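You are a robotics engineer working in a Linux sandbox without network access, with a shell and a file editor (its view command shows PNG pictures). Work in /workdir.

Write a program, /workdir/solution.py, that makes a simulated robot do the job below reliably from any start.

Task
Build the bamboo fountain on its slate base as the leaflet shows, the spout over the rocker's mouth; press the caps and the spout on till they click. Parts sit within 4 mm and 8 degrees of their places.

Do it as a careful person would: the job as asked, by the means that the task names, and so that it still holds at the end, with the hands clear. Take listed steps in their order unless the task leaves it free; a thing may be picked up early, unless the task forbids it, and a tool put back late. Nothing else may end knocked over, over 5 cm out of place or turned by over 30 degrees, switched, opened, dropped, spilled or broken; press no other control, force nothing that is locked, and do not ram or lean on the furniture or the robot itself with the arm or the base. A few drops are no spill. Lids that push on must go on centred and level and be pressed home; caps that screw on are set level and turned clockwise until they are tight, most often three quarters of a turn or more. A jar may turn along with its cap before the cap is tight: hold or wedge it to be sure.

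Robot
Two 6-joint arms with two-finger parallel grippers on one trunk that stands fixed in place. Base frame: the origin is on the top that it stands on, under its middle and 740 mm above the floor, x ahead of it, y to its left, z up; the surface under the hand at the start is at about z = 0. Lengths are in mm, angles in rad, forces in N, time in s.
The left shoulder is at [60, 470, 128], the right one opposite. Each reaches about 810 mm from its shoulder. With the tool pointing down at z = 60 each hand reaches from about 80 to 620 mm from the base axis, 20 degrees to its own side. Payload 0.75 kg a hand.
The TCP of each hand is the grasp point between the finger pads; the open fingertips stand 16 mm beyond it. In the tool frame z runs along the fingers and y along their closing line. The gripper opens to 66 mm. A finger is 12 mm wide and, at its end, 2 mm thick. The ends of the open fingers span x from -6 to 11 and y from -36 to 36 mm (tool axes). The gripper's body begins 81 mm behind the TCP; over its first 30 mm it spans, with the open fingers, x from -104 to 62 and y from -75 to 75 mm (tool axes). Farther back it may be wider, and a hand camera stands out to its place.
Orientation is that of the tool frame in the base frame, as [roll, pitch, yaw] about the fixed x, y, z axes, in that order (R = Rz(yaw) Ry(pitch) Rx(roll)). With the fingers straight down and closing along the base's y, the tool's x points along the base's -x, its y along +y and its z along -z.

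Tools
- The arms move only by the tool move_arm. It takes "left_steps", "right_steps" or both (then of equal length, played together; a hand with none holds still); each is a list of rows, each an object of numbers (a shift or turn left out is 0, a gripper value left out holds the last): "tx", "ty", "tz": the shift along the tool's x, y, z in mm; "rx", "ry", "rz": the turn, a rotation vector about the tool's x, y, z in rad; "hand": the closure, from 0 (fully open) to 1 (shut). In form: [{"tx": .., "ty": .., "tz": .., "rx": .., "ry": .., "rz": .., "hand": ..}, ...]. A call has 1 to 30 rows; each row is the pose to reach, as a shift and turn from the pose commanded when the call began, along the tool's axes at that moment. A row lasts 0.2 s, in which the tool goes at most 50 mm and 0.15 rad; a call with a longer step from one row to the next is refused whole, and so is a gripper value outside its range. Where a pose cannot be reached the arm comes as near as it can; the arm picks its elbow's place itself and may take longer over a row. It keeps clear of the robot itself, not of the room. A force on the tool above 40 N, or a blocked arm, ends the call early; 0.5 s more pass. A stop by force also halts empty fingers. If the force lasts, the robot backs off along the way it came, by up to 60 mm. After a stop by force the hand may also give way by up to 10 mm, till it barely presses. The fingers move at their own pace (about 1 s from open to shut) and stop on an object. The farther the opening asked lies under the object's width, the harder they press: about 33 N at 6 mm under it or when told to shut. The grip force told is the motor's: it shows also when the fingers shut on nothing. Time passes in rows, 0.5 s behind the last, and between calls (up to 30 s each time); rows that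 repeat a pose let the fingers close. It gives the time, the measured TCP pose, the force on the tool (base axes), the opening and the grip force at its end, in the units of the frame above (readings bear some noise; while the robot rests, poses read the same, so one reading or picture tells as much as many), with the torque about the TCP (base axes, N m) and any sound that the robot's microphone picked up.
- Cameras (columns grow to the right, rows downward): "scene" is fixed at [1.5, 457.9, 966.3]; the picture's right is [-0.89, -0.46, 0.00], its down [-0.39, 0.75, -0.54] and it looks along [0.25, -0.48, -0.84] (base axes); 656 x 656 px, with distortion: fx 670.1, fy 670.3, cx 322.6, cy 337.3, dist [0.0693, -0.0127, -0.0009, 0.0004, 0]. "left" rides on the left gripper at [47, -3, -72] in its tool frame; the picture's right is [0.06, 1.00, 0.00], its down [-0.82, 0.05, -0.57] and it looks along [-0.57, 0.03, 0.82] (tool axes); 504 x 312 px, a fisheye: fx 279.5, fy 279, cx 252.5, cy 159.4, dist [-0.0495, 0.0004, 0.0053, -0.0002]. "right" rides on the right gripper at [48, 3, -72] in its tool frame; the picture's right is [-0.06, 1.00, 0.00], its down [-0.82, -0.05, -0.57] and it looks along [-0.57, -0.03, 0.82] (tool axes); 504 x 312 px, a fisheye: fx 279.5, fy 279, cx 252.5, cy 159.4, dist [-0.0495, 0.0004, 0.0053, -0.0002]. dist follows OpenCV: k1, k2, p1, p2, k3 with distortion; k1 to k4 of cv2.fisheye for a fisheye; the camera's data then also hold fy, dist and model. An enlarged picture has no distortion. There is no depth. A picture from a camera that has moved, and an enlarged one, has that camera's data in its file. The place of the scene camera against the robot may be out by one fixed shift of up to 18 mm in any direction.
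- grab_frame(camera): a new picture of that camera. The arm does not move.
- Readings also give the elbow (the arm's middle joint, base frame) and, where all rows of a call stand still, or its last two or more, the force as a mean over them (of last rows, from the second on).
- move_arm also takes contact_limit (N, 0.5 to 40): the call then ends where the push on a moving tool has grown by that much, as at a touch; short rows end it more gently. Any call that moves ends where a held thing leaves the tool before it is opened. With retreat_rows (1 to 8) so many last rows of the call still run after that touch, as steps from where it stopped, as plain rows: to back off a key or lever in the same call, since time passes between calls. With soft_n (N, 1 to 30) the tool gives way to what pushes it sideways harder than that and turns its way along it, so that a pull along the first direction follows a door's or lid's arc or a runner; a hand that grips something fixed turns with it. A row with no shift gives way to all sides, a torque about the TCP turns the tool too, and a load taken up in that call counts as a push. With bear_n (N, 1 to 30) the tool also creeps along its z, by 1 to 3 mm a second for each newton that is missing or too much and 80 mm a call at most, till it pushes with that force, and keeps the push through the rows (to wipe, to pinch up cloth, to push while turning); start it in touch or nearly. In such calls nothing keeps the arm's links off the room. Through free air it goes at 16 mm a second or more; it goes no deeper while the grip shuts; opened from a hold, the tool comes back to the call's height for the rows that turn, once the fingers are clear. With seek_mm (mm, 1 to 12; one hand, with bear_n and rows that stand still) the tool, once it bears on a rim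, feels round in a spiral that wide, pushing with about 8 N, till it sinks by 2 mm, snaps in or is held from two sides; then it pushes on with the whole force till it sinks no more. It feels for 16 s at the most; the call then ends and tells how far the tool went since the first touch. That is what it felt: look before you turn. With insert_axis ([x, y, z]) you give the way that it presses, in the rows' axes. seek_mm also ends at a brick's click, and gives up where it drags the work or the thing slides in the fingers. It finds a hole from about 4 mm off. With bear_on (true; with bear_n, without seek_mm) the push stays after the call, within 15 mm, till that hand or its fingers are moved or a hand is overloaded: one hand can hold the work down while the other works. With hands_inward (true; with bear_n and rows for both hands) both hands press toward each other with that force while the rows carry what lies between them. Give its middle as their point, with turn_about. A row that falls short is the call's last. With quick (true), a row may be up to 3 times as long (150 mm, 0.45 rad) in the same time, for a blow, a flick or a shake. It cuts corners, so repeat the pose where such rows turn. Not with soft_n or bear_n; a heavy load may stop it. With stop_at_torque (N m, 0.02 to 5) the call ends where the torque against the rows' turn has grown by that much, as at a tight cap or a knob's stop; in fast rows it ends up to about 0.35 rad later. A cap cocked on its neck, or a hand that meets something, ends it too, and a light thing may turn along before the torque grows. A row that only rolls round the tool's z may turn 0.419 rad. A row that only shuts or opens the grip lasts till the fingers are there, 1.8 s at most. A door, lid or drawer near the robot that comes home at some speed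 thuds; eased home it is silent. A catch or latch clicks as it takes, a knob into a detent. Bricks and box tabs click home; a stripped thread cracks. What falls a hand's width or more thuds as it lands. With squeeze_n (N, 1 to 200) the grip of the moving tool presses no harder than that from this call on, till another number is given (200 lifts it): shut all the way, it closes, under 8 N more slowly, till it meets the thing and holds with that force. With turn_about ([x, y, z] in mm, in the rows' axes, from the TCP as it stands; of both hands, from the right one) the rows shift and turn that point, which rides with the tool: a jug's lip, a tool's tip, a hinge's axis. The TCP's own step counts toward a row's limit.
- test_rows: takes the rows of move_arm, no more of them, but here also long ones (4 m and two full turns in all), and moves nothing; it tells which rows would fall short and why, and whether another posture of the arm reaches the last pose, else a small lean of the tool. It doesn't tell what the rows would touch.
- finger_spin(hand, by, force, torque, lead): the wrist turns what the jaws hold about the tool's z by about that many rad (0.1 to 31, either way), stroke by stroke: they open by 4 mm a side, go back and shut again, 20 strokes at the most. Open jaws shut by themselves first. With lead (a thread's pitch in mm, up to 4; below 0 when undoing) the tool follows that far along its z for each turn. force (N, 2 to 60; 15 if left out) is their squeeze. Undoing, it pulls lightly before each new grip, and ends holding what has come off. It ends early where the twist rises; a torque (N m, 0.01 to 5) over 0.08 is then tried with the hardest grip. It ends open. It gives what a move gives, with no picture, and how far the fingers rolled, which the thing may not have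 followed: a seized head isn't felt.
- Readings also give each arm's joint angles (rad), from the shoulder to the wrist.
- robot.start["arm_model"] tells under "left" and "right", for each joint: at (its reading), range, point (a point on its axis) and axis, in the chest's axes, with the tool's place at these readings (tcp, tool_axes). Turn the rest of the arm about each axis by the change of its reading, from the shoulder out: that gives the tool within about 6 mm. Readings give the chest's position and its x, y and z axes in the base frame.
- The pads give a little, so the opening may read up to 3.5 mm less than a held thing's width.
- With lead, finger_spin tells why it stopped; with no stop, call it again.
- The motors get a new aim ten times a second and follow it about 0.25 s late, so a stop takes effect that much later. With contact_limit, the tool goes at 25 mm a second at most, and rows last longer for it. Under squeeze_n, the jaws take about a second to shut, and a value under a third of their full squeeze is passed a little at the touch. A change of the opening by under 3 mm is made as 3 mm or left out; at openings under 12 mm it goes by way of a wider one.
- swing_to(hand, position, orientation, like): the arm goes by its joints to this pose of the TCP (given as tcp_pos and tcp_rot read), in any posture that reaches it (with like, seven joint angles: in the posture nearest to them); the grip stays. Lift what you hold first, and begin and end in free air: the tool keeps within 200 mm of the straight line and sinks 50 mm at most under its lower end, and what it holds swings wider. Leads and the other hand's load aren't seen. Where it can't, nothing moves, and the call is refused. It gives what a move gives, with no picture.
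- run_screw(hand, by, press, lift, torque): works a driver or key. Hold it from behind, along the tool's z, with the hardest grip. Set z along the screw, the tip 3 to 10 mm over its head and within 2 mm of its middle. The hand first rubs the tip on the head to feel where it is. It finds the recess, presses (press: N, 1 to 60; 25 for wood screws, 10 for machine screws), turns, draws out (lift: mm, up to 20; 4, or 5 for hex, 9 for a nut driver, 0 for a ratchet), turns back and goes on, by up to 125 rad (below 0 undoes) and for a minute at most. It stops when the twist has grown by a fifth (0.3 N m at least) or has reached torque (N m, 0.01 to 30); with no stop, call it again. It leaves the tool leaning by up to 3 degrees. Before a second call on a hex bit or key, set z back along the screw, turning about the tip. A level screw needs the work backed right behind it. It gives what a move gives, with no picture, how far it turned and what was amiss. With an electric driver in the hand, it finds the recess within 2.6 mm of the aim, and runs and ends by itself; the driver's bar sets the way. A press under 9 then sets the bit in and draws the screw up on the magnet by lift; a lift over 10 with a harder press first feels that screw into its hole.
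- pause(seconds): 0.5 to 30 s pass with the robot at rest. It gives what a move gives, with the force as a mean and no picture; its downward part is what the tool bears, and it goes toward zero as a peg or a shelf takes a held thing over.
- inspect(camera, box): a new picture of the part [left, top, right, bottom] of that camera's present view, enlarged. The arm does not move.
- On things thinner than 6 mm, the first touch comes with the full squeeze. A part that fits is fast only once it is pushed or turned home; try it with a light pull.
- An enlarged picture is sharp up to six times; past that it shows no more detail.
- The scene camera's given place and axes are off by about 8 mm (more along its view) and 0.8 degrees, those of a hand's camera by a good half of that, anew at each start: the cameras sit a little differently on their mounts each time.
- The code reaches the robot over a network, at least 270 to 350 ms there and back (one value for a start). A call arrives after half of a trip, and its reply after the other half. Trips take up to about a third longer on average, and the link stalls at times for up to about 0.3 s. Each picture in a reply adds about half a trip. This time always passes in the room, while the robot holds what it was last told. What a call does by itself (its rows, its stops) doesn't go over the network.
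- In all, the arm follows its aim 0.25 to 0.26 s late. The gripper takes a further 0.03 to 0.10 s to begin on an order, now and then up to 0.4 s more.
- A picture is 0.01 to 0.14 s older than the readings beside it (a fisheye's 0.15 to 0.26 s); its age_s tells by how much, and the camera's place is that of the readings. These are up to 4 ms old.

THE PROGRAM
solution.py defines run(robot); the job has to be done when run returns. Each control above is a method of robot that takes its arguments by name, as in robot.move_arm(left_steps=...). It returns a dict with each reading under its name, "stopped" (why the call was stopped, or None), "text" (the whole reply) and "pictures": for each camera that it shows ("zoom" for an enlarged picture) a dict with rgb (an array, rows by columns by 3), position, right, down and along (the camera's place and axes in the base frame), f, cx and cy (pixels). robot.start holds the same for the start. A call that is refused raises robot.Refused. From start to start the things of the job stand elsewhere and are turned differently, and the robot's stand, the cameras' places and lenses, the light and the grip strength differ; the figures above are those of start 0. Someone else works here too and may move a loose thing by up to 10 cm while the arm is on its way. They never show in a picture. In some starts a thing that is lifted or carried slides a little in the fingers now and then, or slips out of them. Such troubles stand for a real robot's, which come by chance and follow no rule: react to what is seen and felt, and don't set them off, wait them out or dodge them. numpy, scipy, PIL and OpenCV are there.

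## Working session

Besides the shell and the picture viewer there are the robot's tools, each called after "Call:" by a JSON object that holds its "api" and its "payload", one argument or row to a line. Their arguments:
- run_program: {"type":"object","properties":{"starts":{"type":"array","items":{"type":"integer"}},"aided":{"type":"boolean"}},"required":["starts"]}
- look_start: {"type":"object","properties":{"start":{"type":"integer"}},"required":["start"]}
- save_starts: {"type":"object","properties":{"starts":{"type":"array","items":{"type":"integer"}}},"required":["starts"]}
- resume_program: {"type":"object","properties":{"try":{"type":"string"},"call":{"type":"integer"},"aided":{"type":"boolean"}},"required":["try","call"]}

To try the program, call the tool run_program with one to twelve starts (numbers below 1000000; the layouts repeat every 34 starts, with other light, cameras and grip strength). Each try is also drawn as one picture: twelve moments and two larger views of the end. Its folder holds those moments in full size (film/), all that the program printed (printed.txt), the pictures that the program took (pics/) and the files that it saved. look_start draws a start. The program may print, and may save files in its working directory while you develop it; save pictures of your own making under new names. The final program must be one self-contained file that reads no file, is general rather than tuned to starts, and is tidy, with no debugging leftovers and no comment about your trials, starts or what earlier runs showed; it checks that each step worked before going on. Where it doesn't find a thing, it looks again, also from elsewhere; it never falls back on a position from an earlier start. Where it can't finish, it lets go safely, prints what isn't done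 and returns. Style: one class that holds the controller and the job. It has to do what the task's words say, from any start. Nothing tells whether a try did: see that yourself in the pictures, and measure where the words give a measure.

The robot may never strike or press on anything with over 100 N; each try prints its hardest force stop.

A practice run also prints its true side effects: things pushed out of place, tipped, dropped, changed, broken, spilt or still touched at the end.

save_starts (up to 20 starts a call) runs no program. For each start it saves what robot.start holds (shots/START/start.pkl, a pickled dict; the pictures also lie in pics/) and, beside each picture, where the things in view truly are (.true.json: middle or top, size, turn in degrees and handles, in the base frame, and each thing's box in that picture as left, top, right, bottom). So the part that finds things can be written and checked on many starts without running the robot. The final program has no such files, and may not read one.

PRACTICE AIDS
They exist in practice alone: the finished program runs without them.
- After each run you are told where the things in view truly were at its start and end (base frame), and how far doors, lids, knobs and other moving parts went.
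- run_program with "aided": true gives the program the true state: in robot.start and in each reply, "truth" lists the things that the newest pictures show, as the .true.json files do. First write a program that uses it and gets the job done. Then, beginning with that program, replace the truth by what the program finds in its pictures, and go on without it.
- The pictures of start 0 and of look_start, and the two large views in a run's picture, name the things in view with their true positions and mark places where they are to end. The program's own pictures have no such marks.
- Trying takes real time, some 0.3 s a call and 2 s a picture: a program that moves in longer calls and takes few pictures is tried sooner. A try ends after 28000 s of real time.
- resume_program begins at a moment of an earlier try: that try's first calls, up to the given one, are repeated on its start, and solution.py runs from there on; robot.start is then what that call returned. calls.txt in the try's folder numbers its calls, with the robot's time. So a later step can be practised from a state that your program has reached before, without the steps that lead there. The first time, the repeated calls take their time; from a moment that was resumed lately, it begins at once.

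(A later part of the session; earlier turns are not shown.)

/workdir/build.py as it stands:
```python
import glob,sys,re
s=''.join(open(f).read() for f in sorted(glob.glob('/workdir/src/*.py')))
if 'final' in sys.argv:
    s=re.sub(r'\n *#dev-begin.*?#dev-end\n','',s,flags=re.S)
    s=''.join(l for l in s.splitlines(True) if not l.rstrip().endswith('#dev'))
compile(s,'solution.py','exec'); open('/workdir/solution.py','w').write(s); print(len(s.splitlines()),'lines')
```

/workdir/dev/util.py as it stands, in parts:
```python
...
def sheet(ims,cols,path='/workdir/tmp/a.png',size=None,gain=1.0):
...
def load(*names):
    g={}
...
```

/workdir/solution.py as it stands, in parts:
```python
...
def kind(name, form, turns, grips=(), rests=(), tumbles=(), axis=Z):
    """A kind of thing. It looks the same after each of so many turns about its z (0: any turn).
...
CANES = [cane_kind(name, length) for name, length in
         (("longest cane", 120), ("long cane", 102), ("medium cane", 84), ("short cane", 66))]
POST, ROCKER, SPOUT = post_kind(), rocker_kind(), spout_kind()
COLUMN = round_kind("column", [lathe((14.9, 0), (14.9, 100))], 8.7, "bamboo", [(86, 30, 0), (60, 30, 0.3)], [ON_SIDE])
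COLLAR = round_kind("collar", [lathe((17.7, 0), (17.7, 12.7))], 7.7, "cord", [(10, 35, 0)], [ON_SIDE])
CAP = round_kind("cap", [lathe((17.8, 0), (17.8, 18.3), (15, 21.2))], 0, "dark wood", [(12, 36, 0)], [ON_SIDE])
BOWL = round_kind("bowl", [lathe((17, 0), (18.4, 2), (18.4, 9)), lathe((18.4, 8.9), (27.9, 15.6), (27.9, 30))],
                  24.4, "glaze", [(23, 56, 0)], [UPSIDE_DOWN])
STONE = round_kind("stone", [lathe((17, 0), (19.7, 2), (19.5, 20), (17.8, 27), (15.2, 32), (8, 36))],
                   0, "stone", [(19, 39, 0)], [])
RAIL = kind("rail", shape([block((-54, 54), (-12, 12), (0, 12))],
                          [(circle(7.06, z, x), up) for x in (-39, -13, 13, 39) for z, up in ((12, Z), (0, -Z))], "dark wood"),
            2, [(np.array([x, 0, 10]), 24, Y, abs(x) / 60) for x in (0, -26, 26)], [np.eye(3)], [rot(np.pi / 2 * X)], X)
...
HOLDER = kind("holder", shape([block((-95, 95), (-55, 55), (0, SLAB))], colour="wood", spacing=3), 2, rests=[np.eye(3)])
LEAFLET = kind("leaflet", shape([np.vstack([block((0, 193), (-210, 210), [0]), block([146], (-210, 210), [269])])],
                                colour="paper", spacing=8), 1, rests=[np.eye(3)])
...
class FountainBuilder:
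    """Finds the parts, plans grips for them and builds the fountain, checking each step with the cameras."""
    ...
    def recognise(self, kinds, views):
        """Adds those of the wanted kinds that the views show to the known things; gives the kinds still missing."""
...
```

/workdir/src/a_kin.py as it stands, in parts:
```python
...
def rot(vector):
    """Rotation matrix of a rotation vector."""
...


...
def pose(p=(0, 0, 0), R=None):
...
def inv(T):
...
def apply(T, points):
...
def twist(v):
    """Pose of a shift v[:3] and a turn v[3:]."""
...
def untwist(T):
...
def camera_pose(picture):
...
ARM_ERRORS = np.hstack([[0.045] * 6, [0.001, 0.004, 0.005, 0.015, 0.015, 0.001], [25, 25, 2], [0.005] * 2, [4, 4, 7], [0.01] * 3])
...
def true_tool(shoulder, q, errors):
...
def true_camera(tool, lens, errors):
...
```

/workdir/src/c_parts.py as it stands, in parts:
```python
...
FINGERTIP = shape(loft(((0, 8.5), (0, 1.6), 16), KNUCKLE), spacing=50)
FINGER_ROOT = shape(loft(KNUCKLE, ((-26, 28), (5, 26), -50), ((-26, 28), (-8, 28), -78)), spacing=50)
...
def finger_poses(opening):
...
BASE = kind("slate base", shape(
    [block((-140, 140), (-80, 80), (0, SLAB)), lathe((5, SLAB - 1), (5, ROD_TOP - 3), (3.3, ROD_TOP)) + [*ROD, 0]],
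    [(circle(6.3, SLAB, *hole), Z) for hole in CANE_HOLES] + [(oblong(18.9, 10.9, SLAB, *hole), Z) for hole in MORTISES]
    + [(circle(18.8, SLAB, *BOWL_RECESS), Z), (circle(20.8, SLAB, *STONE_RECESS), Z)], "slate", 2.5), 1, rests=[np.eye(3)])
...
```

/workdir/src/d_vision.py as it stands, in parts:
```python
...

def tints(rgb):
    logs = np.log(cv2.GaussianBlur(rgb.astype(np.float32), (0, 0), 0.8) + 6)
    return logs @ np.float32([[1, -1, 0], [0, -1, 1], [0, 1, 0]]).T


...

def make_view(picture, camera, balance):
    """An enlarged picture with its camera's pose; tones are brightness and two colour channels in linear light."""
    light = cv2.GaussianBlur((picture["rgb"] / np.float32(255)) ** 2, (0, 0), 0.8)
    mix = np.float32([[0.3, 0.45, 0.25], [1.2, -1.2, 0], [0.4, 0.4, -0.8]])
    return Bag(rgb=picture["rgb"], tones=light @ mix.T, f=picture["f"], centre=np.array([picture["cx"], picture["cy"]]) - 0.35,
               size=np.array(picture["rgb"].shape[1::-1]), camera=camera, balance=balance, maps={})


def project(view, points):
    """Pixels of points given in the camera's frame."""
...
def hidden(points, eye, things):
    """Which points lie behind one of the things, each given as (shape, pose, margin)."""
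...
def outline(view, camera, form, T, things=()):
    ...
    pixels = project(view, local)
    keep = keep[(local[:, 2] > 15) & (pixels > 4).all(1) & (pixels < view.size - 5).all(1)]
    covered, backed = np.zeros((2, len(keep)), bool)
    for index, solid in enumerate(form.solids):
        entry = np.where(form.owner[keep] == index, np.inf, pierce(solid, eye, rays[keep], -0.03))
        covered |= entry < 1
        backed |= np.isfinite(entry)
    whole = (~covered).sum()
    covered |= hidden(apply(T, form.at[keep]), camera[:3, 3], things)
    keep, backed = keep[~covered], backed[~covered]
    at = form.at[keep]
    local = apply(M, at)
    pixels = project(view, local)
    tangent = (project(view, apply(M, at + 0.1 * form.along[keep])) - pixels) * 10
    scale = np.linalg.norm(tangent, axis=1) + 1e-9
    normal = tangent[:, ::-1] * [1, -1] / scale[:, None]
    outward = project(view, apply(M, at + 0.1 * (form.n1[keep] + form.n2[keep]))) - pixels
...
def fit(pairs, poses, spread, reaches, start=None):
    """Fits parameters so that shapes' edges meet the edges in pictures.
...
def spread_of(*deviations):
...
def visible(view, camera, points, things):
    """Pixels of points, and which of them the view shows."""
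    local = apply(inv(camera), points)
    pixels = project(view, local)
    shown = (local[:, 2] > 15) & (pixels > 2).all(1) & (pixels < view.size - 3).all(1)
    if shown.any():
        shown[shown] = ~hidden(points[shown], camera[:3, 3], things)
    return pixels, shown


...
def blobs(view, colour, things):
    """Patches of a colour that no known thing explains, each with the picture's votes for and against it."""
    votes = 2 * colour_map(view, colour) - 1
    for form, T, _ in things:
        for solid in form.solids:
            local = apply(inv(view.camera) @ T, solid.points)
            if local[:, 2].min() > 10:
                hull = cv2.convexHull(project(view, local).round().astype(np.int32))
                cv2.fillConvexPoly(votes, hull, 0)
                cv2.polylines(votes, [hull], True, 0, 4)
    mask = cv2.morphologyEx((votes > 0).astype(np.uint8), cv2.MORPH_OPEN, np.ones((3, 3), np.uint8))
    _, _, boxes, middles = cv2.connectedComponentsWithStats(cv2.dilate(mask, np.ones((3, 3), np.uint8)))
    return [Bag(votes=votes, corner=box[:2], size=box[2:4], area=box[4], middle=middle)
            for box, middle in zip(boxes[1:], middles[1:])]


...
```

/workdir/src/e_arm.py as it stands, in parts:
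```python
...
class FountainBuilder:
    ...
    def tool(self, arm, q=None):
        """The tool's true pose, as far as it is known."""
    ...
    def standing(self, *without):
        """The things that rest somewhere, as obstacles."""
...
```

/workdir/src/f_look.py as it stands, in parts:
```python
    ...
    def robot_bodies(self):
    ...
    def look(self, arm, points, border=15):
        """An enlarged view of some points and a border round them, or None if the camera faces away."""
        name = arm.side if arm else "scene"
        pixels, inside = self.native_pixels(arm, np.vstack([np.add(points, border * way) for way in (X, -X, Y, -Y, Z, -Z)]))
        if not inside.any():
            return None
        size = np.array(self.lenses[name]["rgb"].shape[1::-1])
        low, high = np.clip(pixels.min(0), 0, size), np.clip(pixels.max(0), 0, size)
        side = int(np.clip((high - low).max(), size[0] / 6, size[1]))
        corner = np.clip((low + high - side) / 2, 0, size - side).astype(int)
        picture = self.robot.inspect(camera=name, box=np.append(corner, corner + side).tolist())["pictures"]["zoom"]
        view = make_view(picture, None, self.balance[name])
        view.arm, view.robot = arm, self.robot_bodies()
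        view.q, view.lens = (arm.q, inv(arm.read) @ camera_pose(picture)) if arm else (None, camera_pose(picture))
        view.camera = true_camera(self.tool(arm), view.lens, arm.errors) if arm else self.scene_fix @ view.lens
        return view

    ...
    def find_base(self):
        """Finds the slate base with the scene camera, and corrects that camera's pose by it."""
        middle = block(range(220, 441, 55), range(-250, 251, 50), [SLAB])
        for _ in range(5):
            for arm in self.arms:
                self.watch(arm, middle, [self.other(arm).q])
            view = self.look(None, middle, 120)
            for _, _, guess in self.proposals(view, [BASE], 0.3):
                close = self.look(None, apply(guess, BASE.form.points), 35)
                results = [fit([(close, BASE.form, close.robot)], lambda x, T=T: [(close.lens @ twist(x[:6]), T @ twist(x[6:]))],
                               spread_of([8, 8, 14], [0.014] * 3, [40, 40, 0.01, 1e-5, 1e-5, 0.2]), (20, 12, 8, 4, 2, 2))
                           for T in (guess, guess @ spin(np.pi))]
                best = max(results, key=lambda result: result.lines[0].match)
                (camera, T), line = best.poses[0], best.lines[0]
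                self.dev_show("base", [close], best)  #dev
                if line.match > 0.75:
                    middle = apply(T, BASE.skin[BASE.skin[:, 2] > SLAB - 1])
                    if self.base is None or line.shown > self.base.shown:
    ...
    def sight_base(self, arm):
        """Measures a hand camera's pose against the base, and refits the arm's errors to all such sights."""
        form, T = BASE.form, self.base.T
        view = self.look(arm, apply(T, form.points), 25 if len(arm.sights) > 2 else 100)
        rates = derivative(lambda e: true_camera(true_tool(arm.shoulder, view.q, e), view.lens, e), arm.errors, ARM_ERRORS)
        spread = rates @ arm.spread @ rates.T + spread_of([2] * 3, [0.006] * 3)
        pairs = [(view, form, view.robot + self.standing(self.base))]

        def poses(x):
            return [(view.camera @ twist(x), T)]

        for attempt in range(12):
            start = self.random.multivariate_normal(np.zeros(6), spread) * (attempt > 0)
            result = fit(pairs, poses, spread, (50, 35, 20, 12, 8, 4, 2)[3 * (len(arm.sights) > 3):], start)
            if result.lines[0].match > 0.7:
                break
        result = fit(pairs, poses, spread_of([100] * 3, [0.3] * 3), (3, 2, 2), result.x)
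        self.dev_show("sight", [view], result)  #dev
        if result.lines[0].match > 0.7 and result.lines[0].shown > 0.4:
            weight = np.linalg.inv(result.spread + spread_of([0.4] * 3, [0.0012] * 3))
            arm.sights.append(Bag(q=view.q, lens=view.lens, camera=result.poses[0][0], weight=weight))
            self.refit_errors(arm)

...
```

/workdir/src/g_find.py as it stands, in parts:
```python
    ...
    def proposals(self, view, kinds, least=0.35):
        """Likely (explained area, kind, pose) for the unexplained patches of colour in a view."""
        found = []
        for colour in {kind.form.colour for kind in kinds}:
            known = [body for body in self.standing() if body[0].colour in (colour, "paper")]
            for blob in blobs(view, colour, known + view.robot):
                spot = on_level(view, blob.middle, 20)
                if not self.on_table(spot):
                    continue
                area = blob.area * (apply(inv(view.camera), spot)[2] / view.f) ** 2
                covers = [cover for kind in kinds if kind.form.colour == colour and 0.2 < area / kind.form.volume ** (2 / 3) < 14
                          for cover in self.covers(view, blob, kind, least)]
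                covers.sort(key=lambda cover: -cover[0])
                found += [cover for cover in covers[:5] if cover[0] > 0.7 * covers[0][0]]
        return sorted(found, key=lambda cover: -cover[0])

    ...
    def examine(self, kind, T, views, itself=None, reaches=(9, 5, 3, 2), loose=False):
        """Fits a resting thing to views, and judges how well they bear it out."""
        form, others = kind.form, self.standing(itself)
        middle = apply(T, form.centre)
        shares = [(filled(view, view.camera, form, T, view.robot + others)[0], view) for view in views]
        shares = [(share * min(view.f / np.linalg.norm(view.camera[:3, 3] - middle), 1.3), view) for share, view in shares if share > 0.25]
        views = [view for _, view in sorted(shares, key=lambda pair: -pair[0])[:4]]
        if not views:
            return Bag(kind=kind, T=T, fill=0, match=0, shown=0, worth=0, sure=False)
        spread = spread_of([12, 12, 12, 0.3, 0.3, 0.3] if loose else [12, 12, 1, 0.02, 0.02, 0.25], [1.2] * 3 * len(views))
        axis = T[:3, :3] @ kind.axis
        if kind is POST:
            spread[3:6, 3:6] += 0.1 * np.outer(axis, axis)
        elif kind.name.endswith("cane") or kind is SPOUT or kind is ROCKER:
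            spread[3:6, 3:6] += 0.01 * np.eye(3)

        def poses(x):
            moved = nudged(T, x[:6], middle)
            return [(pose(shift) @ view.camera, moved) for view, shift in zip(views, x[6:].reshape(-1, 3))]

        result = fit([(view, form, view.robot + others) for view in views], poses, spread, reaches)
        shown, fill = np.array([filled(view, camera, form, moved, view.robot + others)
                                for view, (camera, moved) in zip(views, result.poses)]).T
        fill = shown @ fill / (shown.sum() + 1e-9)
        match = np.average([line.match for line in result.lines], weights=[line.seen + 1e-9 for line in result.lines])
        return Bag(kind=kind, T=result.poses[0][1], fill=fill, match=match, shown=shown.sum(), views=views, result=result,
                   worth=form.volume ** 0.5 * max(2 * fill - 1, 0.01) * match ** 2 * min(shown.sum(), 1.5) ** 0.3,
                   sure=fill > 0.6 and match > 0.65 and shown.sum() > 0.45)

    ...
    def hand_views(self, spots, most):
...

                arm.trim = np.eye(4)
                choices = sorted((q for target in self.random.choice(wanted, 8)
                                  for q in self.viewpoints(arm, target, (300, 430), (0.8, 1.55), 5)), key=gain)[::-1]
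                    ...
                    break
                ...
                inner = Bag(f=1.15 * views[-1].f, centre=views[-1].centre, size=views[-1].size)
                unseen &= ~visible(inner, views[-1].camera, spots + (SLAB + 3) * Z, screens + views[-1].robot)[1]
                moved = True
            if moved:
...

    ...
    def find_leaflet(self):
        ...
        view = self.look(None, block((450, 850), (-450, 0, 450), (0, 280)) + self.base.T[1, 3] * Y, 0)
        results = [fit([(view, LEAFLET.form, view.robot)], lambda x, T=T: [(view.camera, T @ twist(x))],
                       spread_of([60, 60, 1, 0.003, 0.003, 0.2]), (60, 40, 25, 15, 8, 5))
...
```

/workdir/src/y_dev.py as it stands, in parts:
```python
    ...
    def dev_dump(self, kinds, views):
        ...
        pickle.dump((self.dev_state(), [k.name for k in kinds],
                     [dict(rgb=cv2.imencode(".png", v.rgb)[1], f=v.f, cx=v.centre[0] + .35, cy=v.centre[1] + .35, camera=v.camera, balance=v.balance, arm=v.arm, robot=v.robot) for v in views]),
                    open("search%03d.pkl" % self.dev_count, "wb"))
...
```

View /workdir/tmp/a.png

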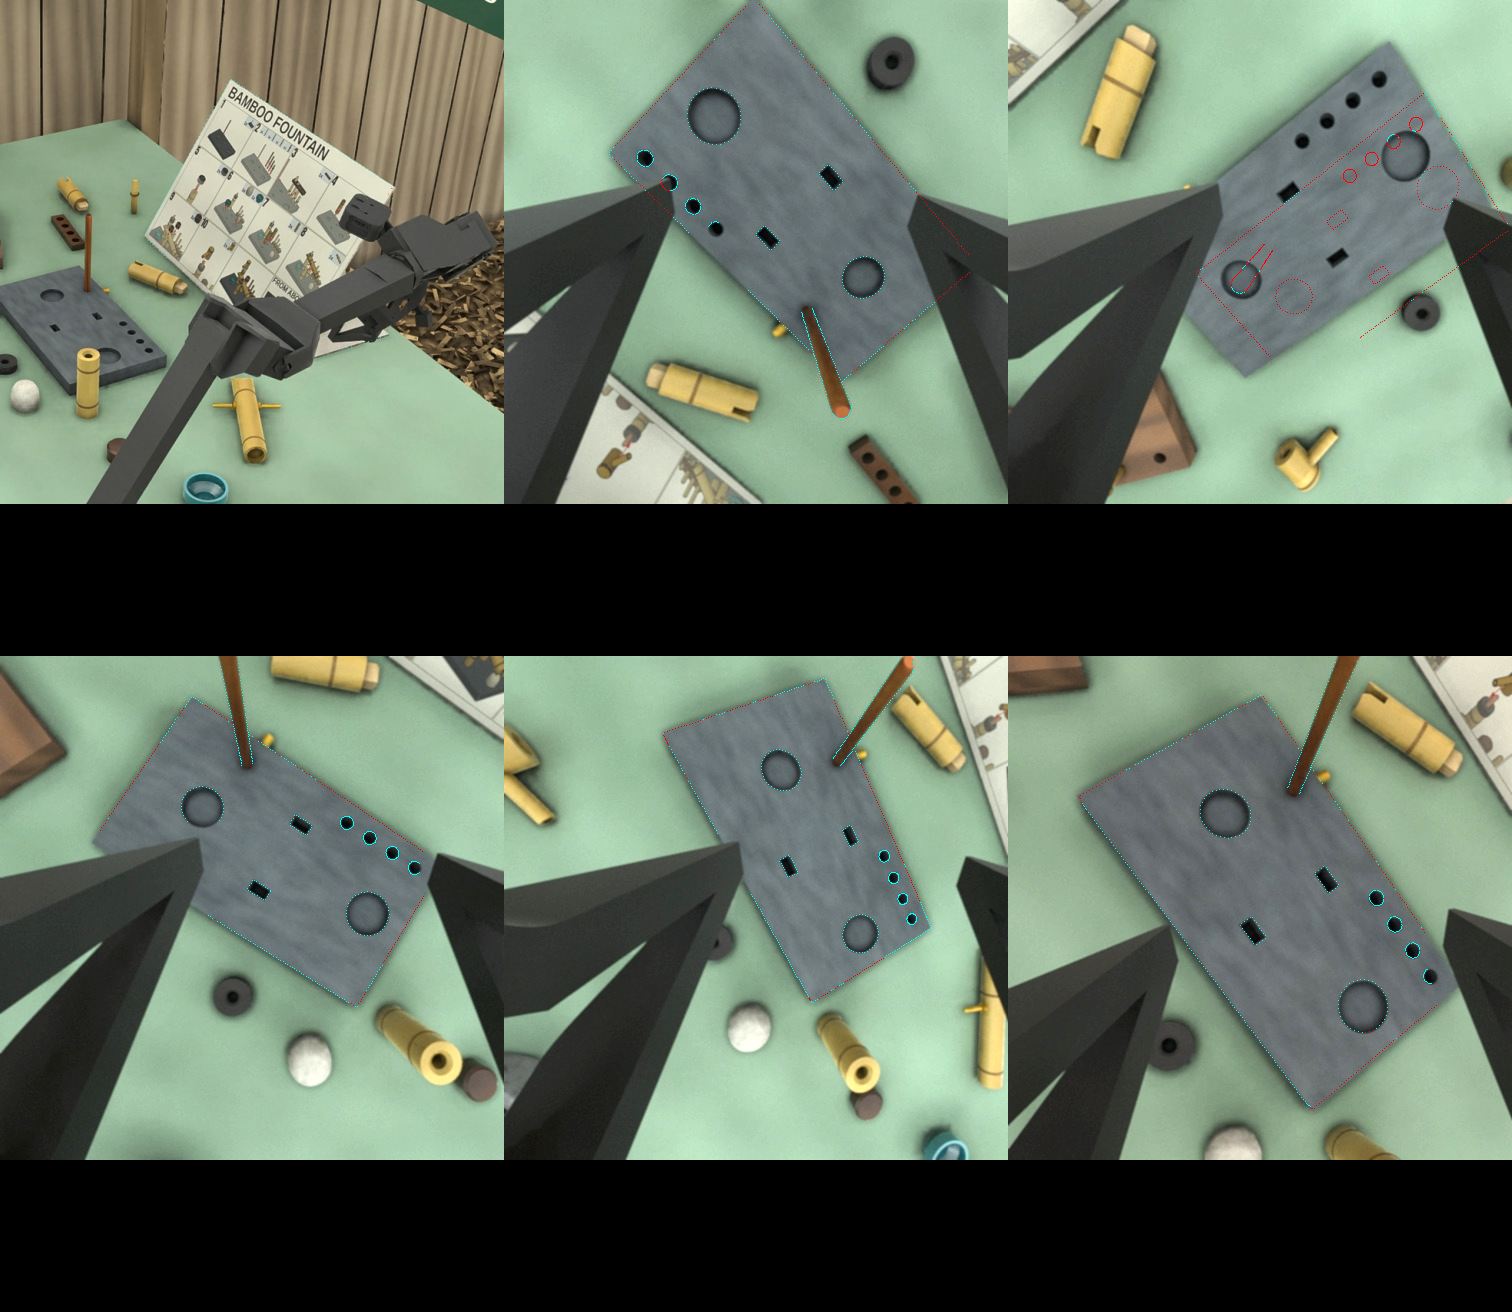

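```bash
cd /workdir && python - <<'E'
s=open('src/d_vision.py').read()
s=s.replace('''    """An enlarged picture with its camera's pose; tones are brightness and two colour channels in linear light."""
    light = cv2.GaussianBlur((picture["rgb"] / np.float32(255)) ** 2, (0, 0), 0.8)
    mix = np.float32([[0.3, 0.45, 0.25], [1.2, -1.2, 0], [0.4, 0.4, -0.8]])
    return Bag(rgb=picture["rgb"], tones=light @ mix.T,''','''    """An enlarged picture with its camera's pose and, in the camera's frame, the robot's bodies.

    Its tones are brightness and two colour channels in linear light; shadows on the table don't show in the latter."""
    light = cv2.GaussianBlur((picture["rgb"] / np.float32(255 * np.exp([balance[0], 0, balance[1]]))) ** 2, (0, 0), 0.8)
    return Bag(rgb=picture["rgb"], tones=light @ TONES.T,''').replace("camera=camera, balance=balance, maps={})","camera=camera, balance=balance, maps={},\n               robot=[(form, inv(camera) @ T, margin) for form, T, margin in robot])").replace("def make_view(picture, camera, balance):","def make_view(picture, camera, balance, robot):")
s=s.replace('''

def tints''','''TONES = np.float32([[0.3, 0.45, 0.25], [1.2, -1.2, 0], [0.4, 0.4, -0.8]])


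def tints''',1)
s=s.replace("covered |= hidden(apply(T, form.at[keep]), camera[:3, 3], things)","covered |= hidden(apply(T, form.at[keep]), camera[:3, 3], things) | hidden(apply(M, form.at[keep]), np.zeros(3), view.robot)")
s=s.replace("shown[shown] = ~hidden(points[shown], camera[:3, 3], things)","shown[shown] = ~(hidden(points[shown], camera[:3, 3], things) | hidden(local[shown], np.zeros(3), view.robot))")
s=s.replace('''    for form, T, _ in things:
        for solid in form.solids:
            local = apply(inv(view.camera) @ T, solid.points)''','''    for form, T in [(form, inv(view.camera) @ T) for form, T, _ in things] + [body[:2] for body in view.robot]:
        for solid in form.solids:
            local = apply(T, solid.points)''')
open('src/d_vision.py','w').write(s)
for f in ('f_look','g_find'):
    s=open(f'src/{f}.py').read()
    s=s.replace("view.robot + others","others").replace("view.robot + self.standing(self.base)","self.standing(self.base)").replace("BASE.form, close.robot)","BASE.form, ())").replace("LEAFLET.form, view.robot)","LEAFLET.form, ())").replace("known + view.robot","known").replace("screens + views[-1].robot","screens")
    s=s.replace('''        view = make_view(picture, None, self.balance[name])
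        view.arm, view.robot = arm, self.robot_bodies()
        view.q, view.lens = (arm.q, inv(arm.read) @ camera_pose(picture)) if arm else (None, camera_pose(picture))
        view.camera = true_camera(self.tool(arm), view.lens, arm.errors) if arm else self.scene_fix @ view.lens
''','''        lens = inv(arm.read) @ camera_pose(picture) if arm else camera_pose(picture)
        camera = true_camera(self.tool(arm), lens, arm.errors) if arm else self.scene_fix @ lens
        view = make_view(picture, camera, self.balance[name], self.robot_bodies())
        view.arm, view.lens, view.q = arm, lens, arm and arm.q
''')
    open(f'src/{f}.py','w').write(s)
E
cd dev; cat > t2.py <<'E'
from util import *
G=load('a_','b_','c_','d_'); globals().update(G)
from scipy.optimize import least_squares
res=pickle.load(open('../tmp/views.pkl','rb'))
SG={'left':np.array([-1,1,1,-1,1,-1.]),'right':np.ones(6)}
SH={'left':np.array([60,470,128.]),'right':np.array([60,-470,128.])}
def rpy(r): return rot(r[2]*Z)@rot(r[1]*Y)@rot(r[0]*X)
def bal(rgb): F=tints(rgb)[:200:4,::4].reshape(-1,3); return np.median(F[(F[:,0]<-.1)&(F[:,1]<0)],0)
for k in (1,1.6,2.4):
  G['TONES']=np.float32([[0.3, 0.45, 0.25], [1.2*k, -1.2*k, 0], [0.5*k, 0.5*k, -1*k]]); M=[];E=[]
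  for s in (0,5,15):
    for h in SG:
        L=[r for r in res if r['s']==s and r['h']==h and r['match']>.75 and r['k']==0][:16]; b=np.nanmedian([bal(r['pic']['rgb']) for r in L],0); S=[]
        for r in L:
            T=pose(r['r'][h+'_tcp_pos'],rpy(r['r'][h+'_tcp_rot'])); lens=inv(T)@r['read']; tool=r['C']@inv(lens)
            v=make_view(r['pic'],r['C'],b,[(f,tool@U,5) for U in finger_poses(66) for f in (FINGERTIP,FINGER_ROOT)])
            o=fit([(v,BASE.form,())],lambda x:[(v.camera@twist(x),r['B'])],spread_of([50]*3,[.2]*3),(4,3,2,2)); M.append(o.lines[0].match)
            S.append((np.delete(r['r'][h+'_joint angles'],2)*SG[h],lens,o.poses[0][0],np.linalg.cholesky(np.linalg.inv(o.spread+spread_of([.4]*3,[.0012]*3))).T))
        err=lambda x:[untwist(inv(true_camera(true_tool(SH[h],q,x),l,x))@C) for q,l,C,W in S]
        x=least_squares(lambda x:np.r_[np.hstack([s[3]@e for s,e in zip(S,err(x*ARM_ERRORS))]),x],np.zeros(23),max_nfev=4).x*ARM_ERRORS; E+=err(x)
  print(k,np.percentile(M,[5,25,50]),np.std(E,0)*[1,1,1,57,57,57])
E
OMP_NUM_THREADS=1 python t2.py
```

```text
1 [0.861 0.913 0.935] [0.881 1.92  1.116 0.261 0.142 0.113]
1.6 [0.902 0.928 0.946] [0.798 1.835 1.09  0.246 0.128 0.109]
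2.4 [0.902 0.928 0.947] [0.825 2.041 1.284 0.275 0.131 0.121]
```

```bash
cd /workdir && sed -i 's/^TONES = .*/TONES = np.float32([[0.3, 0.45, 0.25], [1.9, -1.9, 0], [0.8, 0.8, -1.6]])/' src/d_vision.py && sed -i 's/arm=v.arm, robot=v.robot)/arm=v.arm, robot=[(f, v.camera @ T, m) for f, T, m in v.robot])/' src/y_dev.py && cd dev && cat > rec.py <<'E'
from util import *
import os,time,json
os.system('python /workdir/build.py >/dev/null') if 'nobuild' not in sys.argv else 0
G={}; exec(compile(open('/workdir/solution.py').read(),'/workdir/solution.py','exec'),G); globals().update({k:v for k,v in G.items() if k[0]!='_'})
KINDS={k.name:k for k in CANES+[POST,ROCKER,SPOUT,COLUMN,COLLAR,CAP,BOWL,STONE,RAIL,BASE,HOLDER,LEAFLET]}
def restore(state):
    b=FountainBuilder.__new__(FountainBuilder); vars(b).update(state[0]); b.reply={'time_s':0}
    b.things=[Bag(**dict(t,kind=KINDS[t['kind']])) for t in state[1]]; b.base=b.things[0]; b.dev=lambda *a:None
    return b
def get(f):
    state,kinds,vs=pickle.load(open(f,'rb')); views=[]
    for v in vs:
        v['rgb']=cv2.imdecode(v['rgb'],1); views.append(make_view(v,v['camera'],v['balance'],v['robot'])); views[-1].arm=v['arm']
    return restore(state),[KINDS[k] for k in kinds],views
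def drawn(v,things=()):
    im=v.rgb.copy()
    for c,L in (((255,255,0),v.robot),((255,0,255),[(t.kind.form,inv(v.camera)@t.T,0) for t in things])):
      for f,T,m in L:
        for s in f.solids:
            P=apply(T,s.points)
            if P[:,2].min()>10: cv2.polylines(im,[cv2.convexHull(project(v,P).round().astype(np.int32))],True,c,1)
    return im
def desc(f): return '%-13s'%f.kind.name+str(np.round(apply(f.T,f.kind.form.centre)))+str(np.round(f.T[:3,2],2))+' fill %.2f match %.2f shown %.1f worth %.0f'%(f.fill,f.match,f.shown,f.worth)
if __name__=='__main__':
    b,kinds,views=get(sys.argv[1]); F=[]
    b.dev_findings=F.append; b.dev_found=lambda f:print('FOUND',desc(f))
    import cProfile,pstats; p=cProfile.Profile(); p.enable()
    b.recognise([k for k in kinds if not k.grips],views); print([k.name for k in b.recognise([k for k in kinds if k.grips],views)])
    p.disable()
    if 'prof' in sys.argv: pstats.Stats(p).sort_stats('tottime').print_stats(8)
    for f in [f for L in F for f in L if any(a in f.kind.name for a in sys.argv[2:])][:12]: print(desc(f))
    sheet([drawn(v,b.things) for v in views][:24],6,size=330)
E
OMP_NUM_THREADS=1 python rec.py ../runs/009_start1/search036.pkl prof rail longest | cut -c1-150 | grep -v '^$'
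```

```text
FOUND holder       [318. 384.  11.][-0.  0.  1.] fill 0.88 match 0.79 shown 4.0 worth 347
FOUND column       [ 282. -123.   51.][-0. -0.  1.] fill 0.98 match 1.00 shown 3.8 worth 271
FOUND rocker       [ 472. -237.   15.][-0.01 -0.    1.  ] fill 0.96 match 0.85 shown 2.8 worth 241
FOUND post         [549. 430.  14.][0.11 0.99 0.  ] fill 0.95 match 0.92 shown 4.0 worth 183
FOUND post         [542. 116.  13.][-0.42  0.91  0.01] fill 0.97 match 0.95 shown 1.0 worth 181
FOUND spout        [158. 207.  12.][-0.99  0.1  -0.06] fill 0.98 match 0.88 shown 4.0 worth 146
FOUND stone        [213. -66.  18.][0.01 0.04 1.  ] fill 0.99 match 0.80 shown 3.9 worth 131
FOUND bowl         [ 327. -354.   14.][-0. -0.  1.] fill 0.73 match 0.95 shown 3.9 worth 102
FOUND collar       [224.  24.   7.][0.   0.01 1.  ] fill 0.93 match 0.97 shown 4.0 worth 94
FOUND cap          [ 332. -430.   12.][-0.   -0.01  1.  ] fill 0.85 match 0.90 shown 3.4 worth 87
FOUND cap          [ 275. -227.   11.][-0.01 -0.    1.  ] fill 0.83 match 0.91 shown 3.0 worth 83
FOUND rail         [275. 270.  28.][0.08 0.22 0.97] fill 0.89 match 0.72 shown 4.0 worth 74
FOUND long cane    [310. 462.  58.][-0.01 -0.    1.  ] fill 0.93 match 0.84 shown 3.5 worth 62
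FOUND short cane   [627. 344.  33.][-0. -0.  1.] fill 0.92 match 0.93 shown 4.0 worth 60
FOUND medium cane  [295. 420.  48.][-0.02 -0.05  1.  ] fill 0.90 match 0.88 shown 3.3 worth 59
FOUND longest cane [304. 444.  68.][0.12 0.33 0.94] fill 0.78 match 0.71 shown 3.7 worth 33
[]
         9479740 function calls (9447418 primitive calls) in 38.664 seconds
   Ordered by: internal time
   List reduced from 254 to 8 due to restriction <8>
   ncalls  tottime  percall  cumtime  percall filename:lineno(function)
    55362   21.977    0.000   21.977    0.000 {matchTemplate}
   511292    2.298    0.000    2.298    0.000 {method 'reduce' of 'numpy.ufunc' objects}
    27681    1.439    0.000   27.536    0.001 /workdir/solution.py:661(best_cover)
     7990    0.940    0.000    3.112    0.000 /workdir/solution.py:496(hidden)
      168    0.805    0.005    7.055    0.042 /workdir/solution.py:570(fit)
    31224    0.707    0.000    1.306    0.000 /workdir/solution.py:303(pierce)
   246075    0.703    0.000    1.348    0.000 /workdir/solution.py:39(inv)
   252138    0.695    0.000    0.735    0.000 /workdir/solution.py:43(apply)
rail         [275. 270.  28.][0.08 0.22 0.97] fill 0.89 match 0.72 shown 4.0 worth 74
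rail         [336. 301.  34.][ 0.94 -0.33 -0.07] fill 0.88 match 0.64 shown 4.0 worth 57
rail         [336. 301.  34.][-0.94  0.33  0.07] fill 0.88 match 0.64 shown 4.0 worth 57
rail         [259. 361.  34.][-0.93  0.35  0.06] fill 0.70 match 0.73 shown 3.9 worth 40
rail         [259. 361.  34.][ 0.93 -0.35 -0.06] fill 0.69 match 0.73 shown 3.9 worth 38
longest cane [295. 419.  68.][0.04 0.1  0.99] fill 0.87 match 0.66 shown 3.6 worth 36
longest cane [304. 444.  68.][0.12 0.33 0.94] fill 0.78 match 0.71 shown 3.7 worth 33
rail         [274. 269.  33.][0.36 0.93 0.13] fill 0.82 match 0.47 shown 4.0 worth 27
rail         [274. 269.  33.][-0.36 -0.93 -0.13] fill 0.82 match 0.47 shown 4.0 worth 26
longest cane [654. 389.   6.][-0.52 -0.85  0.01] fill 0.73 match 0.57 shown 4.0 worth 17
longest cane [654. 390.   6.][ 0.52  0.85 -0.  ] fill 0.73 match 0.55 shown 4.0 worth 16
rail         [261. 353.  28.][0.04 0.1  0.99] fill 0.65 match 0.48 shown 3.6 worth 13
```

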